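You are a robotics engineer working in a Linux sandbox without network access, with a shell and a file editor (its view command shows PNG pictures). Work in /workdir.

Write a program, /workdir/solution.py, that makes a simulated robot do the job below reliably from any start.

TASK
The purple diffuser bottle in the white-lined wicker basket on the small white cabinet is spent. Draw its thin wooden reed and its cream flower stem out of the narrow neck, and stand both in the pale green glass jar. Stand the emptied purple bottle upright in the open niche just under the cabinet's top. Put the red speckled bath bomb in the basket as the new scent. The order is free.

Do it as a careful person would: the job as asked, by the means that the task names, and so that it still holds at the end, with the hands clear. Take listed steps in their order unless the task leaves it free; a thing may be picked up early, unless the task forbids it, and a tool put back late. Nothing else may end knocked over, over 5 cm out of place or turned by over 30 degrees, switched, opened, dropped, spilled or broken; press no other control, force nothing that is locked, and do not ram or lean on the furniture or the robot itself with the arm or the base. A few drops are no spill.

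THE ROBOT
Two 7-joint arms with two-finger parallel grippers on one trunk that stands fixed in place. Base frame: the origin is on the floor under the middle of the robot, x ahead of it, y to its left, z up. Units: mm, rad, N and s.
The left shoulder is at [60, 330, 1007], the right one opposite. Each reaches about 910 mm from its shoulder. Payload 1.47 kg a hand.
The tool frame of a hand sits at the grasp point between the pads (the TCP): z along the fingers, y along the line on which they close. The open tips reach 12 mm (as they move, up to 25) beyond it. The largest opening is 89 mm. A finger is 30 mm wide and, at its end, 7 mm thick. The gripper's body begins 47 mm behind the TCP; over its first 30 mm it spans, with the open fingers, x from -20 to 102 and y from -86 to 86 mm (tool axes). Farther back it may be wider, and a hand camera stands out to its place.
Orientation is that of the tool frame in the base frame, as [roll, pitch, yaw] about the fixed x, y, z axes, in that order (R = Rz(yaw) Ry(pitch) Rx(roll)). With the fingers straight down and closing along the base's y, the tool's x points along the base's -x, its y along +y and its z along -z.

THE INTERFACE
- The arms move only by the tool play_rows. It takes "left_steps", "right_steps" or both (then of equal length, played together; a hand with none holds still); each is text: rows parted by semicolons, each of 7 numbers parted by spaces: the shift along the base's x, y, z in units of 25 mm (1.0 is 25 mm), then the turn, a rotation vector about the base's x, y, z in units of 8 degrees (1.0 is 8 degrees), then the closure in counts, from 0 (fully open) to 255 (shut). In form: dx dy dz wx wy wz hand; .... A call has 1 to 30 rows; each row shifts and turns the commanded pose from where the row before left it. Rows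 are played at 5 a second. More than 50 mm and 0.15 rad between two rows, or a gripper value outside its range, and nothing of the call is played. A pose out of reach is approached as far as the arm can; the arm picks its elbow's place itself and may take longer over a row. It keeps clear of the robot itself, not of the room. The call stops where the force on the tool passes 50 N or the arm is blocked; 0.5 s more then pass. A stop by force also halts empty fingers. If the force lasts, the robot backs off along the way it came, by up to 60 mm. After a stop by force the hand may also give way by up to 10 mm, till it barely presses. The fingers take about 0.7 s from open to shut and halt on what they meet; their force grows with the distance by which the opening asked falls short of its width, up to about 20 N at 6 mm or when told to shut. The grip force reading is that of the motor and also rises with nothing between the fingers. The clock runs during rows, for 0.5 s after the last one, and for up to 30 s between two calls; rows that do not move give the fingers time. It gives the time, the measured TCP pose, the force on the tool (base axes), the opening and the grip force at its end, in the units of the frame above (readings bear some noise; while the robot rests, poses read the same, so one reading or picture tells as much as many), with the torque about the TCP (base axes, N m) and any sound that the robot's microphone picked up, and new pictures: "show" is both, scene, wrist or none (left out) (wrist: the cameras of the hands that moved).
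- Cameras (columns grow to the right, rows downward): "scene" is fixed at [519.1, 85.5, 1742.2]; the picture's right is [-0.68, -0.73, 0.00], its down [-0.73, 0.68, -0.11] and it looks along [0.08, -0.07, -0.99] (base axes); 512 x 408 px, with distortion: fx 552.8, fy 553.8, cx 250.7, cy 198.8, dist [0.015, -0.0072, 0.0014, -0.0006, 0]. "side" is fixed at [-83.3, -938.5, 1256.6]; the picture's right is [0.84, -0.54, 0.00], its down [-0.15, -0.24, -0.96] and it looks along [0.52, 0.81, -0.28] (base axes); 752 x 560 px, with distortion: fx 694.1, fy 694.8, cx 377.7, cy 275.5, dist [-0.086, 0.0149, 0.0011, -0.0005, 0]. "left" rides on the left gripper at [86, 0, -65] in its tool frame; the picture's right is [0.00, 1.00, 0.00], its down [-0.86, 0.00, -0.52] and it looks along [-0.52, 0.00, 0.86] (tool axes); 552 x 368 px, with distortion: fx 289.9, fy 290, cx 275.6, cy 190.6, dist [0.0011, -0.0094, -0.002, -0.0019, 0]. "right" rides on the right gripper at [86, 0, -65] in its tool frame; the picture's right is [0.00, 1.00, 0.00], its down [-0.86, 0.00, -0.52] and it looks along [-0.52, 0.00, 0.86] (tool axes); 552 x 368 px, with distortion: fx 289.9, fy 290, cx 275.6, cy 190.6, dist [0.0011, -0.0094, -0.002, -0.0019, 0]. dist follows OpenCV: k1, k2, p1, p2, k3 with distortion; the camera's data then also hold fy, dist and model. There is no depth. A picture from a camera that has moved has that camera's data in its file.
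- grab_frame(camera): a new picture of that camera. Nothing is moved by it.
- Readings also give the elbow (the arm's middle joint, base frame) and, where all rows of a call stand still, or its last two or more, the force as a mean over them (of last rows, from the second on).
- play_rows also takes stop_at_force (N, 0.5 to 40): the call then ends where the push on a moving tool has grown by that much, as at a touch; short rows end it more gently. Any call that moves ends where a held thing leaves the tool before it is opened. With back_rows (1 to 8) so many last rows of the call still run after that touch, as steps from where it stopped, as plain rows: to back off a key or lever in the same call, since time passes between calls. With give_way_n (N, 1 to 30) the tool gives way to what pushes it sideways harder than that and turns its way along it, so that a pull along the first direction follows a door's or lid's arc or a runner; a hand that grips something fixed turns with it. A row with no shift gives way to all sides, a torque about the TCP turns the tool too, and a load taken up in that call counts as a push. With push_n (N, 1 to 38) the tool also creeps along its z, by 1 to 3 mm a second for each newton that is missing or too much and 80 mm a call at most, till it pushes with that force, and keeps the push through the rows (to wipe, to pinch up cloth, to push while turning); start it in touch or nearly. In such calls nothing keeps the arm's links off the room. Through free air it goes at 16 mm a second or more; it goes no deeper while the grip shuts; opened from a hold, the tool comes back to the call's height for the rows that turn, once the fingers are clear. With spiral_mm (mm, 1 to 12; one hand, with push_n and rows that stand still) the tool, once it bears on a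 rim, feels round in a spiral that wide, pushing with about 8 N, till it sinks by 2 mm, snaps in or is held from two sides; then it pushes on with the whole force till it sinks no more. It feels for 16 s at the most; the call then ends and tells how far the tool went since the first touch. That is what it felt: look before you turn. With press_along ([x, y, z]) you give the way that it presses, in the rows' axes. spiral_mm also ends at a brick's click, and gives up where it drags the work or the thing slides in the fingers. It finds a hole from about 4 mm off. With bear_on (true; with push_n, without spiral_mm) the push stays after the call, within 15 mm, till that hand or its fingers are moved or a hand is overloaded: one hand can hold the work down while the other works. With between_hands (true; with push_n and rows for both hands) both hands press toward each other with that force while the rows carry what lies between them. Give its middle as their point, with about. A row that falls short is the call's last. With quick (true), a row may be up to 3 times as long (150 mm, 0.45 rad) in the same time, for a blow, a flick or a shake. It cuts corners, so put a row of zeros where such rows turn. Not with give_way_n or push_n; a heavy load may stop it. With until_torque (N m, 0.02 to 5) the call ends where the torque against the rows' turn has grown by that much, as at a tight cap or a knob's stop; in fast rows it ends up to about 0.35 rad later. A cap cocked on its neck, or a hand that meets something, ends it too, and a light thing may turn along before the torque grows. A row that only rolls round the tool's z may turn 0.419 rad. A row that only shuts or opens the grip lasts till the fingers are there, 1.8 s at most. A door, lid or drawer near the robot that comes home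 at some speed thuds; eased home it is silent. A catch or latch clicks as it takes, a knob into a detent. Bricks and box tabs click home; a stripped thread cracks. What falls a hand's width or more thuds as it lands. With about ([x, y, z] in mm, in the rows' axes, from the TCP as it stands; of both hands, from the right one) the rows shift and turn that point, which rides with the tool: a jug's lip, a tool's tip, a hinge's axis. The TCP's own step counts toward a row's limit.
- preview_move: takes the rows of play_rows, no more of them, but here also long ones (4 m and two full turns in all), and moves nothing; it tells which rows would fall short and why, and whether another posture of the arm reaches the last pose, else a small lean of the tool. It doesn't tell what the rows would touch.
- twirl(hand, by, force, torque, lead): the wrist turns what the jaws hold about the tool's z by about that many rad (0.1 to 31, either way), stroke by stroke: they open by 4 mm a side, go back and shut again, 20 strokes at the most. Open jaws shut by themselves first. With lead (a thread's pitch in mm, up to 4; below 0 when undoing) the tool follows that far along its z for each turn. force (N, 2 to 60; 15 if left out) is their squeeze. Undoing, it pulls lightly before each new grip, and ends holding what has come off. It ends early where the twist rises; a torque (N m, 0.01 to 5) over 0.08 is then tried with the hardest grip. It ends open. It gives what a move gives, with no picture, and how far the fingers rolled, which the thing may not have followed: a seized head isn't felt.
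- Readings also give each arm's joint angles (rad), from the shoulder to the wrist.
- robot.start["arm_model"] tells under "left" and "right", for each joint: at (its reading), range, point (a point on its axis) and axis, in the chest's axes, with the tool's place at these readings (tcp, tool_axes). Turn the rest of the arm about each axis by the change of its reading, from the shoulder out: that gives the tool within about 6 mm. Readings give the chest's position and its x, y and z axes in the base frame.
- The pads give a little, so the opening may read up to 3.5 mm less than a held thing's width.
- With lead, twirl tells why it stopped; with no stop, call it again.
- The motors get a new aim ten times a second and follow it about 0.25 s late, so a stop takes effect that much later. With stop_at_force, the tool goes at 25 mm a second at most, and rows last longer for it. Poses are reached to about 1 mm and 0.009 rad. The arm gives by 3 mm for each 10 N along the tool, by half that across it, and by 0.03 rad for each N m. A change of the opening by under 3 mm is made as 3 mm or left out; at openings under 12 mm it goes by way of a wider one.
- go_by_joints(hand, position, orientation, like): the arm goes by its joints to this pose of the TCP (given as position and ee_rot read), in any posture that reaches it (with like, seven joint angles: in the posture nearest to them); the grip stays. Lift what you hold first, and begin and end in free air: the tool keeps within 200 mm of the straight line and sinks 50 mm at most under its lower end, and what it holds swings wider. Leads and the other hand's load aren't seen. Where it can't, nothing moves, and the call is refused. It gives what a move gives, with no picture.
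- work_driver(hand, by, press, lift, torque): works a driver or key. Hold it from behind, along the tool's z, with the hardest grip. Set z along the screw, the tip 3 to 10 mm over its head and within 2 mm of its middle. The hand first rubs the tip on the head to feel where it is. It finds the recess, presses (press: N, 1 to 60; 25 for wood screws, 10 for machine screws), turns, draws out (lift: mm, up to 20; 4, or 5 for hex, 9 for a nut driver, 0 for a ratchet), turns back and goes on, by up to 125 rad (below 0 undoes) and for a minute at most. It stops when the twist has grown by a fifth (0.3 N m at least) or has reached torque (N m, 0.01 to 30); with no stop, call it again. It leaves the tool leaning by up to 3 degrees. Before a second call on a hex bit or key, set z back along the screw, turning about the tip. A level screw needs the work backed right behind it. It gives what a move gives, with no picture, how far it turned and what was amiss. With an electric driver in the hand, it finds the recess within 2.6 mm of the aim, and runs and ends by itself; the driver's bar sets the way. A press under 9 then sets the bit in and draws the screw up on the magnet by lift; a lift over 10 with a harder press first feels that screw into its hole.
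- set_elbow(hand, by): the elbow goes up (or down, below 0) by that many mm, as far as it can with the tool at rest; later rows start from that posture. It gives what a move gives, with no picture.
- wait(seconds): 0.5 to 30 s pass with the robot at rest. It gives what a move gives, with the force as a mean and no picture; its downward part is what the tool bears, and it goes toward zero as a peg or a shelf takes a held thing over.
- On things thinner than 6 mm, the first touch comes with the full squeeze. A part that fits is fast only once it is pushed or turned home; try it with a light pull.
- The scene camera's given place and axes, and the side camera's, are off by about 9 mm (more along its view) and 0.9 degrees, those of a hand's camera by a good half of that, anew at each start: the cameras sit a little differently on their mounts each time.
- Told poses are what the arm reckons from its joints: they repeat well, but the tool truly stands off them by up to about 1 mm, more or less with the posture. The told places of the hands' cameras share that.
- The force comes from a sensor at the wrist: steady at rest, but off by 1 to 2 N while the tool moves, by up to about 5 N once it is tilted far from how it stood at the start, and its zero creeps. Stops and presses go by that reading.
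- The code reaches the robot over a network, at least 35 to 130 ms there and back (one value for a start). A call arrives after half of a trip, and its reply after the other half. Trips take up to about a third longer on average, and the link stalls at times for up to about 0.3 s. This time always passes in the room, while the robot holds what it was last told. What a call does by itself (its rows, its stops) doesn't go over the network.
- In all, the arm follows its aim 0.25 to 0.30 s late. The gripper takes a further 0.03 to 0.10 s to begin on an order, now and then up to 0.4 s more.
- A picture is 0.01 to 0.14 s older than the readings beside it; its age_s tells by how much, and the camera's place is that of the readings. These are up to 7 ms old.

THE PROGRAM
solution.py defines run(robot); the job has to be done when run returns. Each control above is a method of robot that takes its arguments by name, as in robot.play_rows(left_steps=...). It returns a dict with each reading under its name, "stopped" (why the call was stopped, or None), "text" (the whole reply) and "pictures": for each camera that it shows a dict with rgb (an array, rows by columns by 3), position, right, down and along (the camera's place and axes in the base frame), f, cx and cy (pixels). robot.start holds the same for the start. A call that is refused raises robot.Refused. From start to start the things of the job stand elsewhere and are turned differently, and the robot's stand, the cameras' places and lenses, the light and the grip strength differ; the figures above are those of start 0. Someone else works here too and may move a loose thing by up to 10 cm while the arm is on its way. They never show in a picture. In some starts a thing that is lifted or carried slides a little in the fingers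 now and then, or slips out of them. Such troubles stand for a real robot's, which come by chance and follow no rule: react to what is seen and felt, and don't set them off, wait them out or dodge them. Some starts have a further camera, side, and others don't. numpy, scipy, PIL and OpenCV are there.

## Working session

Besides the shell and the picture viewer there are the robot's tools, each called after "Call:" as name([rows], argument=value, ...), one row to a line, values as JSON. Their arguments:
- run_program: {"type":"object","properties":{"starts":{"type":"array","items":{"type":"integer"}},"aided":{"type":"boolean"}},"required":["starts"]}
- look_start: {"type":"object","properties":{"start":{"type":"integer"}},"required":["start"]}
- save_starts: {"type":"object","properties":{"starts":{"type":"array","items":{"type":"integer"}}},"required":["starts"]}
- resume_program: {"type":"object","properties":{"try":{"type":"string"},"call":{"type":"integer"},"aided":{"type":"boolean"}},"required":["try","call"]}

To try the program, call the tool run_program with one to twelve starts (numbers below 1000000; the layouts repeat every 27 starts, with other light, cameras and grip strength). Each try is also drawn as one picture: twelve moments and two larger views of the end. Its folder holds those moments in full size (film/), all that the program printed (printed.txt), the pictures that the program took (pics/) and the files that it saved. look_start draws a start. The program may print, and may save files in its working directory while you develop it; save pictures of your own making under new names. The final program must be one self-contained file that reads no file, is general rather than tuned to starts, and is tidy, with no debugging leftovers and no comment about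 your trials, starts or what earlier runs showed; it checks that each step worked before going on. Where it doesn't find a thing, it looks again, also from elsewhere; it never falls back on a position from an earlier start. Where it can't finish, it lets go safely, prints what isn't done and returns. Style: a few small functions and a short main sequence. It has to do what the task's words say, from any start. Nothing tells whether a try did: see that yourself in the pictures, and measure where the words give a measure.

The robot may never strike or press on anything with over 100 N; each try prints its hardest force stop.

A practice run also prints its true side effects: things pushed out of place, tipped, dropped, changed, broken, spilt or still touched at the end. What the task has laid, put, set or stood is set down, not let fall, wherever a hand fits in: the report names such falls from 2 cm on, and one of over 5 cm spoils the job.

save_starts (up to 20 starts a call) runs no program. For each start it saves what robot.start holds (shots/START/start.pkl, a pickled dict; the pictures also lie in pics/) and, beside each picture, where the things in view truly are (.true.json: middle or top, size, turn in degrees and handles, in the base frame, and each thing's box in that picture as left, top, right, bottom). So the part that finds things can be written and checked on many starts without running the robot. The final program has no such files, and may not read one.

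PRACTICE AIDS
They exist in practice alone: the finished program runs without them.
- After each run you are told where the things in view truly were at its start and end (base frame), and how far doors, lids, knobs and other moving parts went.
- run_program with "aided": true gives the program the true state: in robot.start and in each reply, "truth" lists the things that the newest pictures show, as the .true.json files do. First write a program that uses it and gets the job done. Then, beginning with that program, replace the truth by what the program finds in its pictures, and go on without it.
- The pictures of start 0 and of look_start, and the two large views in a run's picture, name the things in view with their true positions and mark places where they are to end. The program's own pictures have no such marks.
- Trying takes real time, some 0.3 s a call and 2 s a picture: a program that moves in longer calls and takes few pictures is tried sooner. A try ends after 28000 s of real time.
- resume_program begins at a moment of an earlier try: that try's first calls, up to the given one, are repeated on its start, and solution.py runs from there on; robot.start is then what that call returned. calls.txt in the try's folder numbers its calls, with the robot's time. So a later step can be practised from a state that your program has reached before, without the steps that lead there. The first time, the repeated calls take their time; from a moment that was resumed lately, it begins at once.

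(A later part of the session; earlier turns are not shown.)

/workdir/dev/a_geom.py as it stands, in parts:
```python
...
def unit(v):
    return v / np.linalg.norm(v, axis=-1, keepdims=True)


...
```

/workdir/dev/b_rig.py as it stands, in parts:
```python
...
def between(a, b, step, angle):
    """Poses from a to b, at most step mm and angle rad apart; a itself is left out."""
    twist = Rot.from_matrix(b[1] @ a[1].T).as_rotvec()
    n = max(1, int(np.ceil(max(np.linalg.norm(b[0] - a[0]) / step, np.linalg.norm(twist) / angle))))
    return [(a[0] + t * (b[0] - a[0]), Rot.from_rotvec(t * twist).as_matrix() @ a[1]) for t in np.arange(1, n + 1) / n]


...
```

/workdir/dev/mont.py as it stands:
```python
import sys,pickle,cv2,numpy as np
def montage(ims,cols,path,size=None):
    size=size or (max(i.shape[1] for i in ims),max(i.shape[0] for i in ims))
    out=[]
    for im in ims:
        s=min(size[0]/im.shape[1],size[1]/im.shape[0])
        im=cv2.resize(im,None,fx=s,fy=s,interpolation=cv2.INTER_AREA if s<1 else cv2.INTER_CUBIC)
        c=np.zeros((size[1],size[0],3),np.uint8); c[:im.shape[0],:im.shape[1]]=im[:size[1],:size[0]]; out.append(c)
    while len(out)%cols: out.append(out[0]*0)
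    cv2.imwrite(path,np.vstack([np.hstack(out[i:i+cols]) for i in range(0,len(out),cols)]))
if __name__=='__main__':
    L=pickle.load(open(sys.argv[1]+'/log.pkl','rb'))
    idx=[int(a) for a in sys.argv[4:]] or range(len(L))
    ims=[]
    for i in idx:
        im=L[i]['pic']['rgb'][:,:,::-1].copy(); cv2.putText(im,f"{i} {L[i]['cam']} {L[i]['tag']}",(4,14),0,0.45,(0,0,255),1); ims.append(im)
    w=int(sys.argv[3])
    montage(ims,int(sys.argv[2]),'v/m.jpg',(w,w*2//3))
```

```bash
cd /workdir; head -n 100 runs/006_start0/printed.txt | cut -c1-190 | sed 's/ F \[.*\] w/ w/' | head -92
```

```text
   t1 r at [ 370. -220. 1170.] err 0.4 0.1 q [ 1.  -0.5 -0.5  1.9 -0.2  1.7 -2.5] el [  28. -430. 1285.] w 88.8 g 0.0
   t2 l at [ 370.  220. 1170.] err 0.8 0.1 q [ 1.2 -0.6 -0.5  1.9 -0.3  1.8 -2.5] el [  41.  447. 1280.] w 88.8 g 0.0
   t9 l at [ 483.  131. 1094.] err 0.9 0.3 q [ 0.1 -0.6  0.2  2.8 -0.4 -0.2  0.5] el [ -52.  327. 1283.] w 88.8 g 0.1
   t12 r at [ 497. -135. 1095.] err 0.5 0.3 q [ 1.  -0.6 -0.6  2.7  0.1 -0.2 -0.4] el [  14. -446. 1277.] w 88.8 g 0.1
   travel right 0 wanted 25 cost 14 14
   t13 r at [ 539. -226.  986.] err 1.4 0.3 q [ 1.5 -1.4 -1.6  2.6 -0.4  0.2 -1.1] el [  83. -621. 1067.] w 88.8 g 0.1
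   travel left 0 wanted 25 cost 16 16
   t16 l at [ 636.  111. 1017.] err 1.2 0.3 q [ 0.1  0.1  0.4  2.3  0.5 -0.2 -0.5] el [ 138.  303. 1293.] w 43.6 g 0.2
   t17 l at [ 681.   93. 1047.] err 0.2 0.3 q [ 0.6  0.2 -0.2  2.   0.5 -0.1 -0.4] el [ 154.  275. 1284.] w 43.6 g 0.1
   t18 l at [ 720.   79. 1018.] err 0.9 0.3 q [ 0.5  0.4 -0.1  1.9  0.5 -0.1 -0.4] el [ 196.  261. 1263.] w 43.6 g 0.1
   held 2.9 17.3
   TRUTH reed shut reed [728.  75. 909.] 41.0 1 [793.0, 1024.0] was [729.  76. 908.]
   t22 l at [ 720.   81. 1152.] err 1.0 0.5 q [ 0.8  0.2 -0.4  1.7  0.3  0.3 -0.2] el [ 157.  267. 1281.] w 2.9 g 17.0
   TRUTH reed lifted reed [ 729.   76. 1043.] 40.0 1 [927.0, 1158.0] was [728.  75. 909.]
   TRUTH reed lifted flower [715.  78. 889.] -24.0 5 [790.0, 987.0] was [721.  72. 889.]
   t24 l at [ 645.  -25. 1156.] err 1.3 0.3 q [ 1.2  0.2 -0.7  1.8 -0.2  0.3  0.4] el [ 125.  258. 1288.] w 2.9 g 16.7
   TRUTH reed hover reed [ 654.  -30. 1046.] 40.0 1 [931.0, 1162.0] was [ 729.   76. 1043.]
   TRUTH reed hover flower [713.  80. 885.] -91.0 16 [787.0, 982.0] was [715.  78. 889.]
   t25 l at [ 645.  -25. 1098.] err 1.4 0.6 q [ 1.2  0.2 -0.7  1.9 -0.3  0.1  0.5] el [ 131.  244. 1283.] w 2.9 g 16.6
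   t29 l at [563.   4. 983.] err 1.1 0.5 q [ 1.6  0.8 -1.1  2.4  0.2 -1.   0.6] el [  89.   97. 1190.] w 2.9 g 16.8
   TRUTH reed leaned reed [618. -18. 890.] 42.0 27 [786.0, 994.0] was [ 654.  -30. 1046.]
   TRUTH reed released reed [617. -17. 883.] 43.0 34 [786.0, 980.0] was [618. -18. 890.]
   t32 l at [498.  28. 991.] err 0.6 0.1 q [ 1.9  0.7 -1.2  2.7  0.3 -1.1  0.5] el [  47.  123. 1220.] w 43.9 g 0.1
   travel right 0 wanted 25 cost 2 2
   t33 r at [ 540. -229.  985.] err 1.8 0.4 q [ 1.5 -1.4 -1.6  2.6 -0.4  0.2 -1.1] el [  82. -620. 1071.] w 88.8 g 0.0
   travel left 7 wanted 25 cost 22 22
   t36 l at [630. 115. 955.] err 1.0 0.1 q [ 2.7 -0.3 -2.3  2.3  0.4 -0.4 -0.6] el [ 189.  340. 1275.] w 43.9 g 0.0
   t37 l at [673.  96. 985.] err 0.8 0.1 q [ 3.1 -0.3 -2.6  2.1  0.6 -0.3 -0.7] el [ 195.  310. 1272.] w 43.9 g 0.1
   t38 l at [711.  79. 956.] err 0.6 0.1 q [ 3.1 -0.6 -2.4  1.8  1.2 -0.3 -1.4] el [ 252.  310. 1233.] w 43.9 g 0.0
   held 9.2 19.8
   TRUTH flower shut flower [727.  74. 889.] -23.0 2 [792.0, 986.0] was [713.  80. 885.]
   t42 l at [ 710.   80. 1088.] err 3.1 0.4 MISS q [ 2.9 -0.8 -1.9  1.2  1.9 -0.8 -2.5] el [ 280.  332. 1208.] w 9.2 g 19.8
   TRUTH flower lifted flower [ 724.   73. 1019.] -24.0 1 [922.0, 1116.0] was [727.  74. 889.]
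   TEXT left hand out of reach, approached as far as the arm can: row 4 (row 4: joint 1 at its end (1 is at the shoulder); short by 3.0 mm and 0.0 rad)
   t44 l at [ 664.   -3. 1092.] err 27.9 1.0 MISS q [ 3.1 -1.  -1.6  1.3  1.4 -1.1 -2.2] el [ 304.  298. 1175.] w 9.2 g 19.9
   TRUTH flower hover flower [ 678.  -11. 1022.] -22.0 2 [925.0, 1119.0] was [ 724.   73. 1019.]
   TEXT left hand out of reach, approached as far as the arm can: row 3 (row 3: joint 1 at its end (1 is at the shoulder); short by 21.0 mm and 0.0 rad)
   t45 l at [ 656.  -17. 1056.] err 21.5 0.2 MISS q [ 3.1 -1.  -1.6  1.4  1.3 -1.1 -2. ] el [ 308.  298. 1168.] w 9.2 g 19.7
   TEXT left hand out of reach, approached as far as the arm can: row 10 (row 10: joint 1 at its end (1 is at the shoulder); short by 4.0 mm and 0.035 rad)
   t48 l at [641. -32. 969.] err 62.6 26.5 MISS q [ 3.1 -1.2 -1.6  1.6  1.1 -1.2 -1.8] el [ 332.  297. 1123.] w 9.2 g 19.2
   TRUTH flower leaned reed [612. -20. 883.] 43.0 36 [788.0, 977.0] was [617. -17. 883.]
   TRUTH flower leaned flower [654. -35. 899.] -22.0 2 [803.0, 995.0] was [ 678.  -11. 1022.]
   TRUTH flower leaned jar [652. -30. 821.] -105.0 3 [781.0, 861.0] was [654. -29. 820.]
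   TEXT left hand out of reach, approached as far as the arm can: row 1 (row 1: joint 1 at its end (1 is at the shoulder); short by 0.0 mm and 0.052 rad)
   TRUTH flower released flower [656. -60. 868.] -11.0 35 [779.0, 956.0] was [654. -35. 899.]
   TEXT left hand out of reach, approached as far as the arm can: row 1 (row 1: joint 1 at its end (1 is at the shoulder); short by 15.0 mm and 0.07 rad)
   t51 l at [640. -32. 970.] err 95.0 26.9 MISS q [ 3.1 -1.1 -1.6  1.6  1.1 -1.2 -1.9] el [ 332.  298. 1124.] w 80.0 g 0.0
   travel right 0 wanted 25 cost 16 16
   t53 r at [ 420. -170. 1100.] err 0.8 0.4 q [ 0.9 -1.1 -0.7  3.  -0.2 -0.  -0.4] el [ -56. -540. 1184.] w 88.8 g 0.1
   travel left 0 wanted -7 cost 14 14
   t55 l at [642. 113. 950.] err 1.7 0.3 q [ 2.5 -1.2 -1.5  2.   1.  -1.1 -1.8] el [ 313.  439. 1119.] w 55.9 g 0.2
   TRUTH bottle pre reed [617. -17. 883.] 44.0 34 [786.0, 980.0] was [612. -19. 883.]
   TRUTH bottle pre flower [659. -59. 865.] -2.0 34 [779.0, 951.0] was [656. -60. 868.]
   TRUTH bottle pre jar [654. -28. 820.] -103.0 0 [782.0, 857.0] was [652. -29. 821.]
   room 13.778901894354924
   t57 l at [718.  87. 892.] err 1.1 0.2 q [ 2.8 -1.3 -1.7  1.7  0.9 -0.9 -1.8] el [ 341.  388. 1086.] w 55.9 g 0.1
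   held 33.6
   t62 l at [ 719.   87. 1003.] err 1.2 0.2 q [ 2.8 -1.1 -1.6  1.5  1.3 -1.  -2.1] el [ 323.  372. 1141.] w 33.6 g 20.0
   TRUTH bottle lifted bottle [725.  84. 952.] -21.0 0 [898.0, 1006.0] was [725.  84. 841.]
   travel left 4 wanted 25 cost 31 31
   t65 l at [ 495.    4. 1125.] err 1.1 0.4 q [ 2.5 -0.9 -1.1  1.9  1.6 -1.1 -2.2] el [ 268.  415. 1202.] w 33.6 g 19.3
   TRUTH bottle station bottle [ 499.   -1. 1074.] -45.0 0 [1020.0, 1128.0] was [725.  84. 952.]
   t67 r at [ 452.  -48. 1081.] err 1.4 0.3 q [ 1.2 -0.5 -0.6  2.8 -0.1 -0.4 -0.2] el [  51. -436. 1285.] w 88.8 g 0.0
every row is in reach
   t69 r at [ 496.   -3. 1054.] err 0.9 0.6 q [ 1.6 -0.2 -1.1  2.6 -0.3 -0.5 -0. ] el [ 107. -362. 1299.] w 70.0 g 0.1
   held 43.6
   t73 l at [ 449.   50. 1191.] err 0.7 0.1 q [ 2.4 -0.9 -0.8  1.9  1.8 -1.2 -2.3] el [ 248.  439. 1211.] w 48.0 g 0.1
   TRUTH bottle passed bottle [ 498.    1. 1074.] -45.0 0 [1020.0, 1128.0] was [ 500.   -1. 1074.]
   t75 l at [ 399.  220. 1100.] err 0.7 0.5 q [ 1.8 -1.2 -0.5  2.7  1.6 -1.3 -1.7] el [ 153.  566. 1163.] w 48.4 g 0.0
   room 11.974716906595859 534.3745021206073
   travel right 8 wanted 25 cost 47 47
   t80 r at [511.   6. 618.] err 1.7 0.8 q [ 1.3  1.5 -0.4  1.9  0.6 -1.1  0.5] el [167. -54. 973.] w 43.6 g 19.2
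   t82 r at [642.  15. 606.] err 0.2 0.0 q [ 1.   1.7 -0.5  1.5  0.5 -0.9  0.5] el [228. -96. 934.] w 43.6 g 18.6
   STOPPED stopped in row 7 (right hand): the force on the tool changed by as much as was asked; the commanded pose now lies on the row's line, as far along as the tool got | 
   TEXT stopped in row 7 (right hand): the force on the tool changed by as much as was asked; the commanded pose now lies on the row's line, as far along as the tool got
   t84 r at [642.  14. 595.] err 9.0 0.1 MISS q [ 1.   1.7 -0.5  1.4  0.5 -0.9  0.5] el [ 229. -100.  923.] w 43.6 g 18.9
stopped in row 7 (right hand): the force on the tool changed by as much as was asked; the commanded pose now lies on the row's line, as far along as the tool got
   TRUTH bottle down bottle [644.  17. 614.] -70.0 0 [560.0, 668.0] was [ 498.    1. 1074.]
   t87 r at [511.   5. 620.] err 0.6 0.1 q [ 1.3  1.5 -0.4  1.9  0.6 -1.1  0.5] el [171. -55. 976.] w 64.0 g 0.0
   travel right 7 wanted 25 cost 48 48
   t91 r at [ 599. -201. 1021.] err 1.3 0.2 q [ 1.5 -0.4 -1.3  2.5 -0.1 -0.1 -0.3] el [ 104. -434. 1282.] w 64.0 g 0.1
   plan bomb False [38. 30.  0.  6. 14.] 8.8
   travel right 0 wanted 12 cost 16 16
   t95 r at [ 688. -160.  876.] err 0.7 0.2 q [ 2.4 -0.9 -2.2  2.2 -0.2 -0.4 -0.7] el [ 271. -461. 1171.] w 72.0 g 0.1
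   t98 r at [ 738. -120.  814.] err 0.7 0.3 q [ 2.7 -1.1 -2.3  1.9 -0.2 -0.4 -0.8] el [ 324. -421. 1111.] w 72.0 g 0.1
   held 59.2
   TRUTH bomb shut bomb [ 741. -115.  811.] 86.0 0 [782.0, 839.0] was [ 742. -117.  810.]
   t101 r at [ 682. -165.  883.] err 0.6 0.1 q [ 2.4 -0.9 -2.1  2.2 -0.2 -0.4 -0.7] el [ 263. -466. 1177.] w 59.2 g 19.7
   TRUTH bomb lifted bomb [ 686. -160.  880.] 86.0 0 [852.0, 909.0] was [ 741. -115.  811.]
   plan bomb True [  8.  76. -95.   6. -12.  22. -43.   5.] 4.8
   travel right 2 wanted 17 cost 178 43
   TEXT right hand out of reach, approached as far as the arm can: row 16 (row 16: joint 1 at its end (1 is at the shoulder); short by 13.0 mm and 0.087 rad)
```

View /workdir/runs/006_start0/film.png

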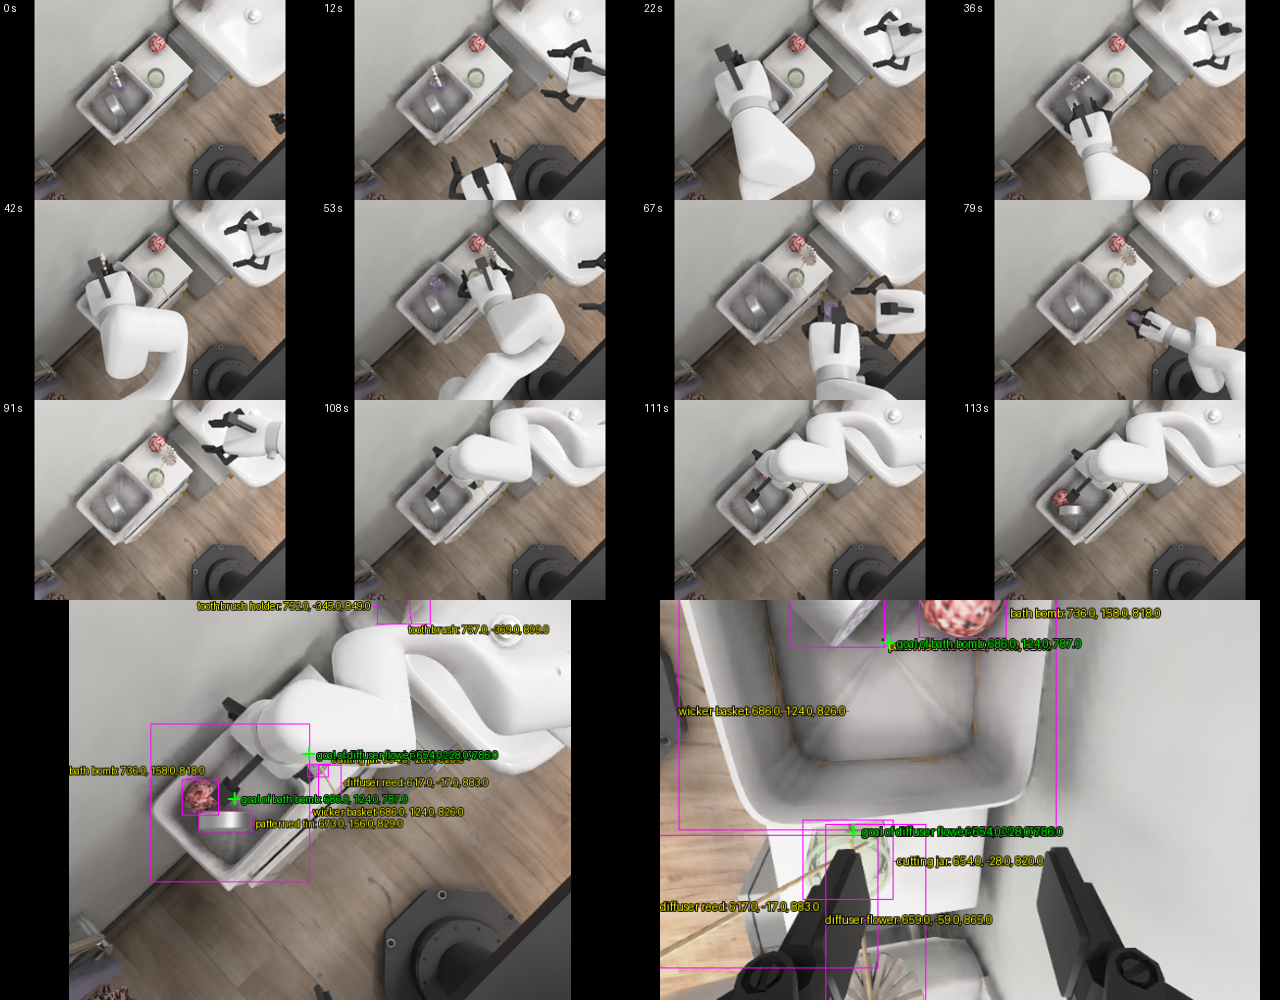

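```bash
cd /workdir
cat > /tmp/ik.py <<'E'
import sys,pickle; sys.path.insert(0,'/workdir')
import numpy as np
from solution import *
D=pickle.load(open('/workdir/runs/006_start0/moves.pkl','rb'))
def fk(m,q):
    R=np.eye(3); t=np.array([0,0,1007.]); P=[];A=[]
    for pt,ax,a0,a in zip(np.array(m['point']),np.array(m['axis']),m['at'],q):
        P.append(R@pt+t); A.append(R@ax)
        S=Rot.from_rotvec(unit(ax)*(a-a0)).as_matrix(); t=t+R@(pt-S@pt); R=R@S
    return R@np.array(m['tcp'])+t, R@np.array(m['tool_axes']).T, np.array(P), np.array(A)
def follow(m,q,path,W,k=0,qh=None):
    q=np.array(q,float)
    for p,R in path:
        for it in range(3):
            p0,R0,P,A=fk(m,q)
            J=np.vstack([np.cross(A,p0-P).T/300,A.T]); e=np.r_[(p-p0)/300,Rot.from_matrix(R@R0.T).as_rotvec()]
            Ji=W[:,None]*J.T@np.linalg.inv(J*W@J.T+1e-4*np.eye(6))
            q+=Ji@e+(k*(np.eye(7)-Ji@J)@(qh-q) if k and it==0 else 0)
    return q
if __name__=='__main__':
  for h in ('left','right'):
    m=D['start']['arm_model'][h]; M=[x for x in D['moves'] if x['hand']==h]
    print(h,'fk err',np.round([np.linalg.norm(fk(m,x['q'])[0]-x['p']) for x in M[::4]],1))
    for a,b in zip(M,M[1:]):
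        if np.abs(np.subtract(a['q'],b['q'])).max()<.3: continue
        path=between(fk(m,a['q'])[:2],fk(m,b['q'])[:2],10,.04)
        q=follow(m,a['q'],path,np.ones(7))
        print(round(b['t']),np.round(a['q'],1),np.round(b['q'],1),'diff',np.round(b['q']-q,2).tolist())
E
python3 /tmp/ik.py
```

```text
left fk err [0.6 0.4 1.1 0.6 0.6 1.2 0.3 0.8]
4 [ 1.2 -0.6 -0.5  1.9 -0.3  1.8 -2.5] [ 0.4 -0.4 -0.1  1.9 -0.   1.7  0.4] diff [-1.6, 0.58, 0.66, 0.08, 0.69, -0.39, 5.47]
9 [ 0.4 -0.4 -0.1  1.9 -0.   1.7  0.4] [ 0.1 -0.6  0.2  2.8 -0.4 -0.2  0.5] diff [-0.01, -0.0, -0.0, -0.0, -0.02, -0.0, 0.02]
16 [ 0.1 -0.6  0.2  2.8 -0.4 -0.2  0.5] [ 0.1  0.1  0.4  2.3  0.5 -0.2 -0.5] diff [0.1, -0.02, -0.16, 0.05, -0.34, 0.01, 0.32]
17 [ 0.1  0.1  0.4  2.3  0.5 -0.2 -0.5] [ 0.6  0.2 -0.2  2.   0.5 -0.1 -0.4] diff [-0.05, -0.0, 0.04, 0.01, -0.08, -0.01, 0.07]
22 [ 0.5  0.4 -0.1  1.9  0.5 -0.1 -0.4] [ 0.8  0.2 -0.4  1.7  0.3  0.3 -0.2] diff [0.03, 0.0, -0.03, -0.0, 0.02, 0.0, -0.02]
24 [ 0.8  0.2 -0.4  1.7  0.3  0.3 -0.2] [ 1.2  0.2 -0.7  1.8 -0.2  0.3  0.4] diff [-0.02, -0.0, 0.02, -0.0, -0.01, 0.0, 0.01]
29 [ 1.2  0.2 -0.7  1.9 -0.3  0.1  0.5] [ 1.6  0.8 -1.1  2.4  0.2 -1.   0.6] diff [-0.12, -0.24, 0.22, -0.01, 0.13, -0.04, -0.35]
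36 [ 1.9  0.7 -1.2  2.7  0.3 -1.1  0.5] [ 2.7 -0.3 -2.3  2.3  0.4 -0.4 -0.6] diff [1.74, -0.66, -1.37, 0.07, 1.28, 0.09, -1.43]
37 [ 2.7 -0.3 -2.3  2.3  0.4 -0.4 -0.6] [ 3.1 -0.3 -2.6  2.1  0.6 -0.3 -0.7] diff [-0.0, -0.0, 0.0, -0.0, 0.01, -0.0, -0.01]
38 [ 3.1 -0.3 -2.6  2.1  0.6 -0.3 -0.7] [ 3.1 -0.6 -2.4  1.8  1.2 -0.3 -1.4] diff [-0.15, -0.08, 0.27, -0.13, 0.51, -0.07, -0.6]
42 [ 3.1 -0.6 -2.4  1.8  1.2 -0.3 -1.4] [ 2.9 -0.8 -1.9  1.2  1.9 -0.8 -2.5] diff [-1.09, -0.49, 1.72, -0.61, 1.17, -0.92, -1.84]
44 [ 2.9 -0.8 -1.9  1.2  1.9 -0.8 -2.5] [ 3.1 -1.  -1.6  1.3  1.4 -1.1 -2.2] diff [-0.09, -0.27, 0.42, 0.0, -0.38, -0.26, 0.02]
55 [ 3.1 -1.1 -1.6  1.6  1.1 -1.2 -1.9] [ 2.5 -1.2 -1.5  2.   1.  -1.1 -1.8] diff [0.0, -0.0, 0.0, -0.0, -0.0, -0.0, -0.0]
57 [ 2.5 -1.2 -1.5  2.   1.  -1.1 -1.8] [ 2.8 -1.3 -1.7  1.7  0.9 -0.9 -1.8] diff [0.0, 0.0, -0.0, 0.0, 0.0, 0.0, 0.0]
62 [ 2.8 -1.3 -1.7  1.7  0.9 -0.9 -1.8] [ 2.8 -1.1 -1.6  1.5  1.3 -1.  -2.1] diff [0.0, 0.01, -0.01, 0.0, 0.0, 0.0, 0.0]
65 [ 2.8 -1.1 -1.6  1.5  1.3 -1.  -2.1] [ 2.5 -0.9 -1.1  1.9  1.6 -1.1 -2.2] diff [-0.01, 0.02, -0.01, -0.0, 0.02, 0.02, -0.0]
75 [ 2.4 -0.9 -0.8  1.9  1.8 -1.2 -2.3] [ 1.8 -1.2 -0.5  2.7  1.6 -1.3 -1.7] diff [-0.05, 0.03, 0.01, -0.0, 0.02, 0.05, -0.0]
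right fk err [0.4 0.2 0.9 0.6 1.1 1.  0.5]
6 [ 1.  -0.5 -0.5  1.9 -0.2  1.7 -2.5] [ 0.3 -0.4 -0.   1.9 -0.   1.7  0.3] diff [-1.54, 0.48, 0.74, 0.06, 0.63, -0.3, 5.55]
12 [ 0.3 -0.4 -0.   1.9 -0.   1.7  0.3] [ 1.  -0.6 -0.6  2.7  0.1 -0.2 -0.4] diff [0.0, -0.0, 0.0, -0.0, 0.01, -0.0, -0.01]
13 [ 1.  -0.6 -0.6  2.7  0.1 -0.2 -0.4] [ 1.5 -1.4 -1.6  2.6 -0.4  0.2 -1.1] diff [0.0, -0.0, -0.0, -0.0, -0.01, 0.0, 0.01]
53 [ 1.5 -1.4 -1.6  2.6 -0.4  0.2 -1.1] [ 0.9 -1.1 -0.7  3.  -0.2 -0.  -0.4] diff [-0.0, 0.0, 0.0, 0.0, 0.0, -0.0, -0.0]
67 [ 0.9 -1.1 -0.7  3.  -0.2 -0.  -0.4] [ 1.2 -0.5 -0.6  2.8 -0.1 -0.4 -0.2] diff [-0.0, 0.0, 0.0, -0.0, -0.01, -0.0, 0.01]
69 [ 1.2 -0.5 -0.6  2.8 -0.1 -0.4 -0.2] [ 1.6 -0.2 -1.1  2.6 -0.3 -0.5 -0. ] diff [-0.01, 0.01, 0.01, -0.0, -0.02, -0.0, 0.02]
80 [ 1.6 -0.2 -1.1  2.6 -0.3 -0.5 -0. ] [ 1.3  1.5 -0.4  1.9  0.6 -1.1  0.5] diff [-0.14, -0.06, 0.12, -0.03, -0.03, -0.08, -0.16]
82 [ 1.3  1.5 -0.4  1.9  0.6 -1.1  0.5] [ 1.   1.7 -0.5  1.5  0.5 -0.9  0.5] diff [-0.0, -0.0, 0.0, -0.0, -0.0, -0.0, -0.01]
87 [ 1.   1.7 -0.5  1.4  0.5 -0.9  0.5] [ 1.3  1.5 -0.4  1.9  0.6 -1.1  0.5] diff [-0.0, -0.0, 0.0, -0.0, -0.0, -0.0, -0.0]
91 [ 1.3  1.5 -0.4  1.9  0.6 -1.1  0.5] [ 1.5 -0.4 -1.3  2.5 -0.1 -0.1 -0.3] diff [0.71, -0.52, -0.37, 0.31, 1.45, 0.47, -1.6]
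95 [ 1.5 -0.4 -1.3  2.5 -0.1 -0.1 -0.3] [ 2.4 -0.9 -2.2  2.2 -0.2 -0.4 -0.7] diff [-0.0, -0.0, 0.0, 0.0, 0.0, 0.0, -0.0]
101 [ 2.7 -1.1 -2.3  1.9 -0.2 -0.4 -0.8] [ 2.4 -0.9 -2.1  2.2 -0.2 -0.4 -0.7] diff [-0.0, -0.0, 0.0, 0.0, 0.01, 0.0, -0.01]
108 [ 2.4 -0.9 -2.1  2.2 -0.2 -0.4 -0.7] [ 3.1 -1.1 -1.8  1.  -1.2  1.4 -0.7] diff [-0.22, -0.31, 0.72, -0.05, -0.66, 0.27, 0.19]
```

```bash
cd /workdir
python3 -c "
import pickle
L=pickle.load(open('runs/006_start0/log.pkl','rb')); print([(i,l['cam'][0],l['tag']) for i,l in enumerate(L)])"; python3 dev/mont.py runs/006_start0 4 480 0 1 2 3 5 7 8 11 14 16 34 36 40 41 44 45
```

```text
[(0, 'l', 'survey'), (1, 'r', 'survey'), (2, 'r', 'reed bg'), (3, 'l', 'reed pre'), (4, 'l', 'reed near'), (5, 'l', 'reed shut'), (6, 's', 'reed lifted'), (7, 'r', 'reed lifted'), (8, 'r', 'reed hover'), (9, 'l', 'reed hover'), (10, 'r', 'reed over'), (11, 'r', 'reed leaned'), (12, 'r', 'reed released'), (13, 'r', 'reed clear'), (14, 'l', 'reed clear'), (15, 'r', 'flower bg'), (16, 'l', 'flower pre'), (17, 'l', 'flower near'), (18, 'l', 'flower shut'), (19, 's', 'flower lifted'), (20, 'r', 'flower lifted'), (21, 'r', 'flower hover'), (22, 'l', 'flower hover'), (23, 'r', 'flower over'), (24, 'r', 'flower leaned'), (25, 'r', 'flower released'), (26, 'r', 'flower clear'), (27, 'l', 'flower clear'), (28, 'l', 'bottle pre'), (29, 'l', 'bottle shut'), (30, 's', 'bottle lifted'), (31, 'r', 'bottle station'), (32, 'l', 'bottle station'), (33, 'r', 'bottle take'), (34, 's', 'both'), (35, 'r', 'both'), (36, 'l', 'bottle passed'), (37, 'r', 'passed'), (38, 'r', 'niche front'), (39, 's', 'niche front'), (40, 'r', 'bottle down'), (41, 'r', 'bottle stands'), (42, 'r', 'bomb view'), (43, 'r', 'bomb pre'), (44, 'r', 'bomb shut'), (45, 'r', 'bomb lifted'), (46, 's',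 'bomb over'), (47, 'r', 'bomb over'), (48, 's', 'bomb down'), (49, 'l', 'bomb down'), (50, 's', 'bomb in'), (51, 'r', 'bomb in')]
```

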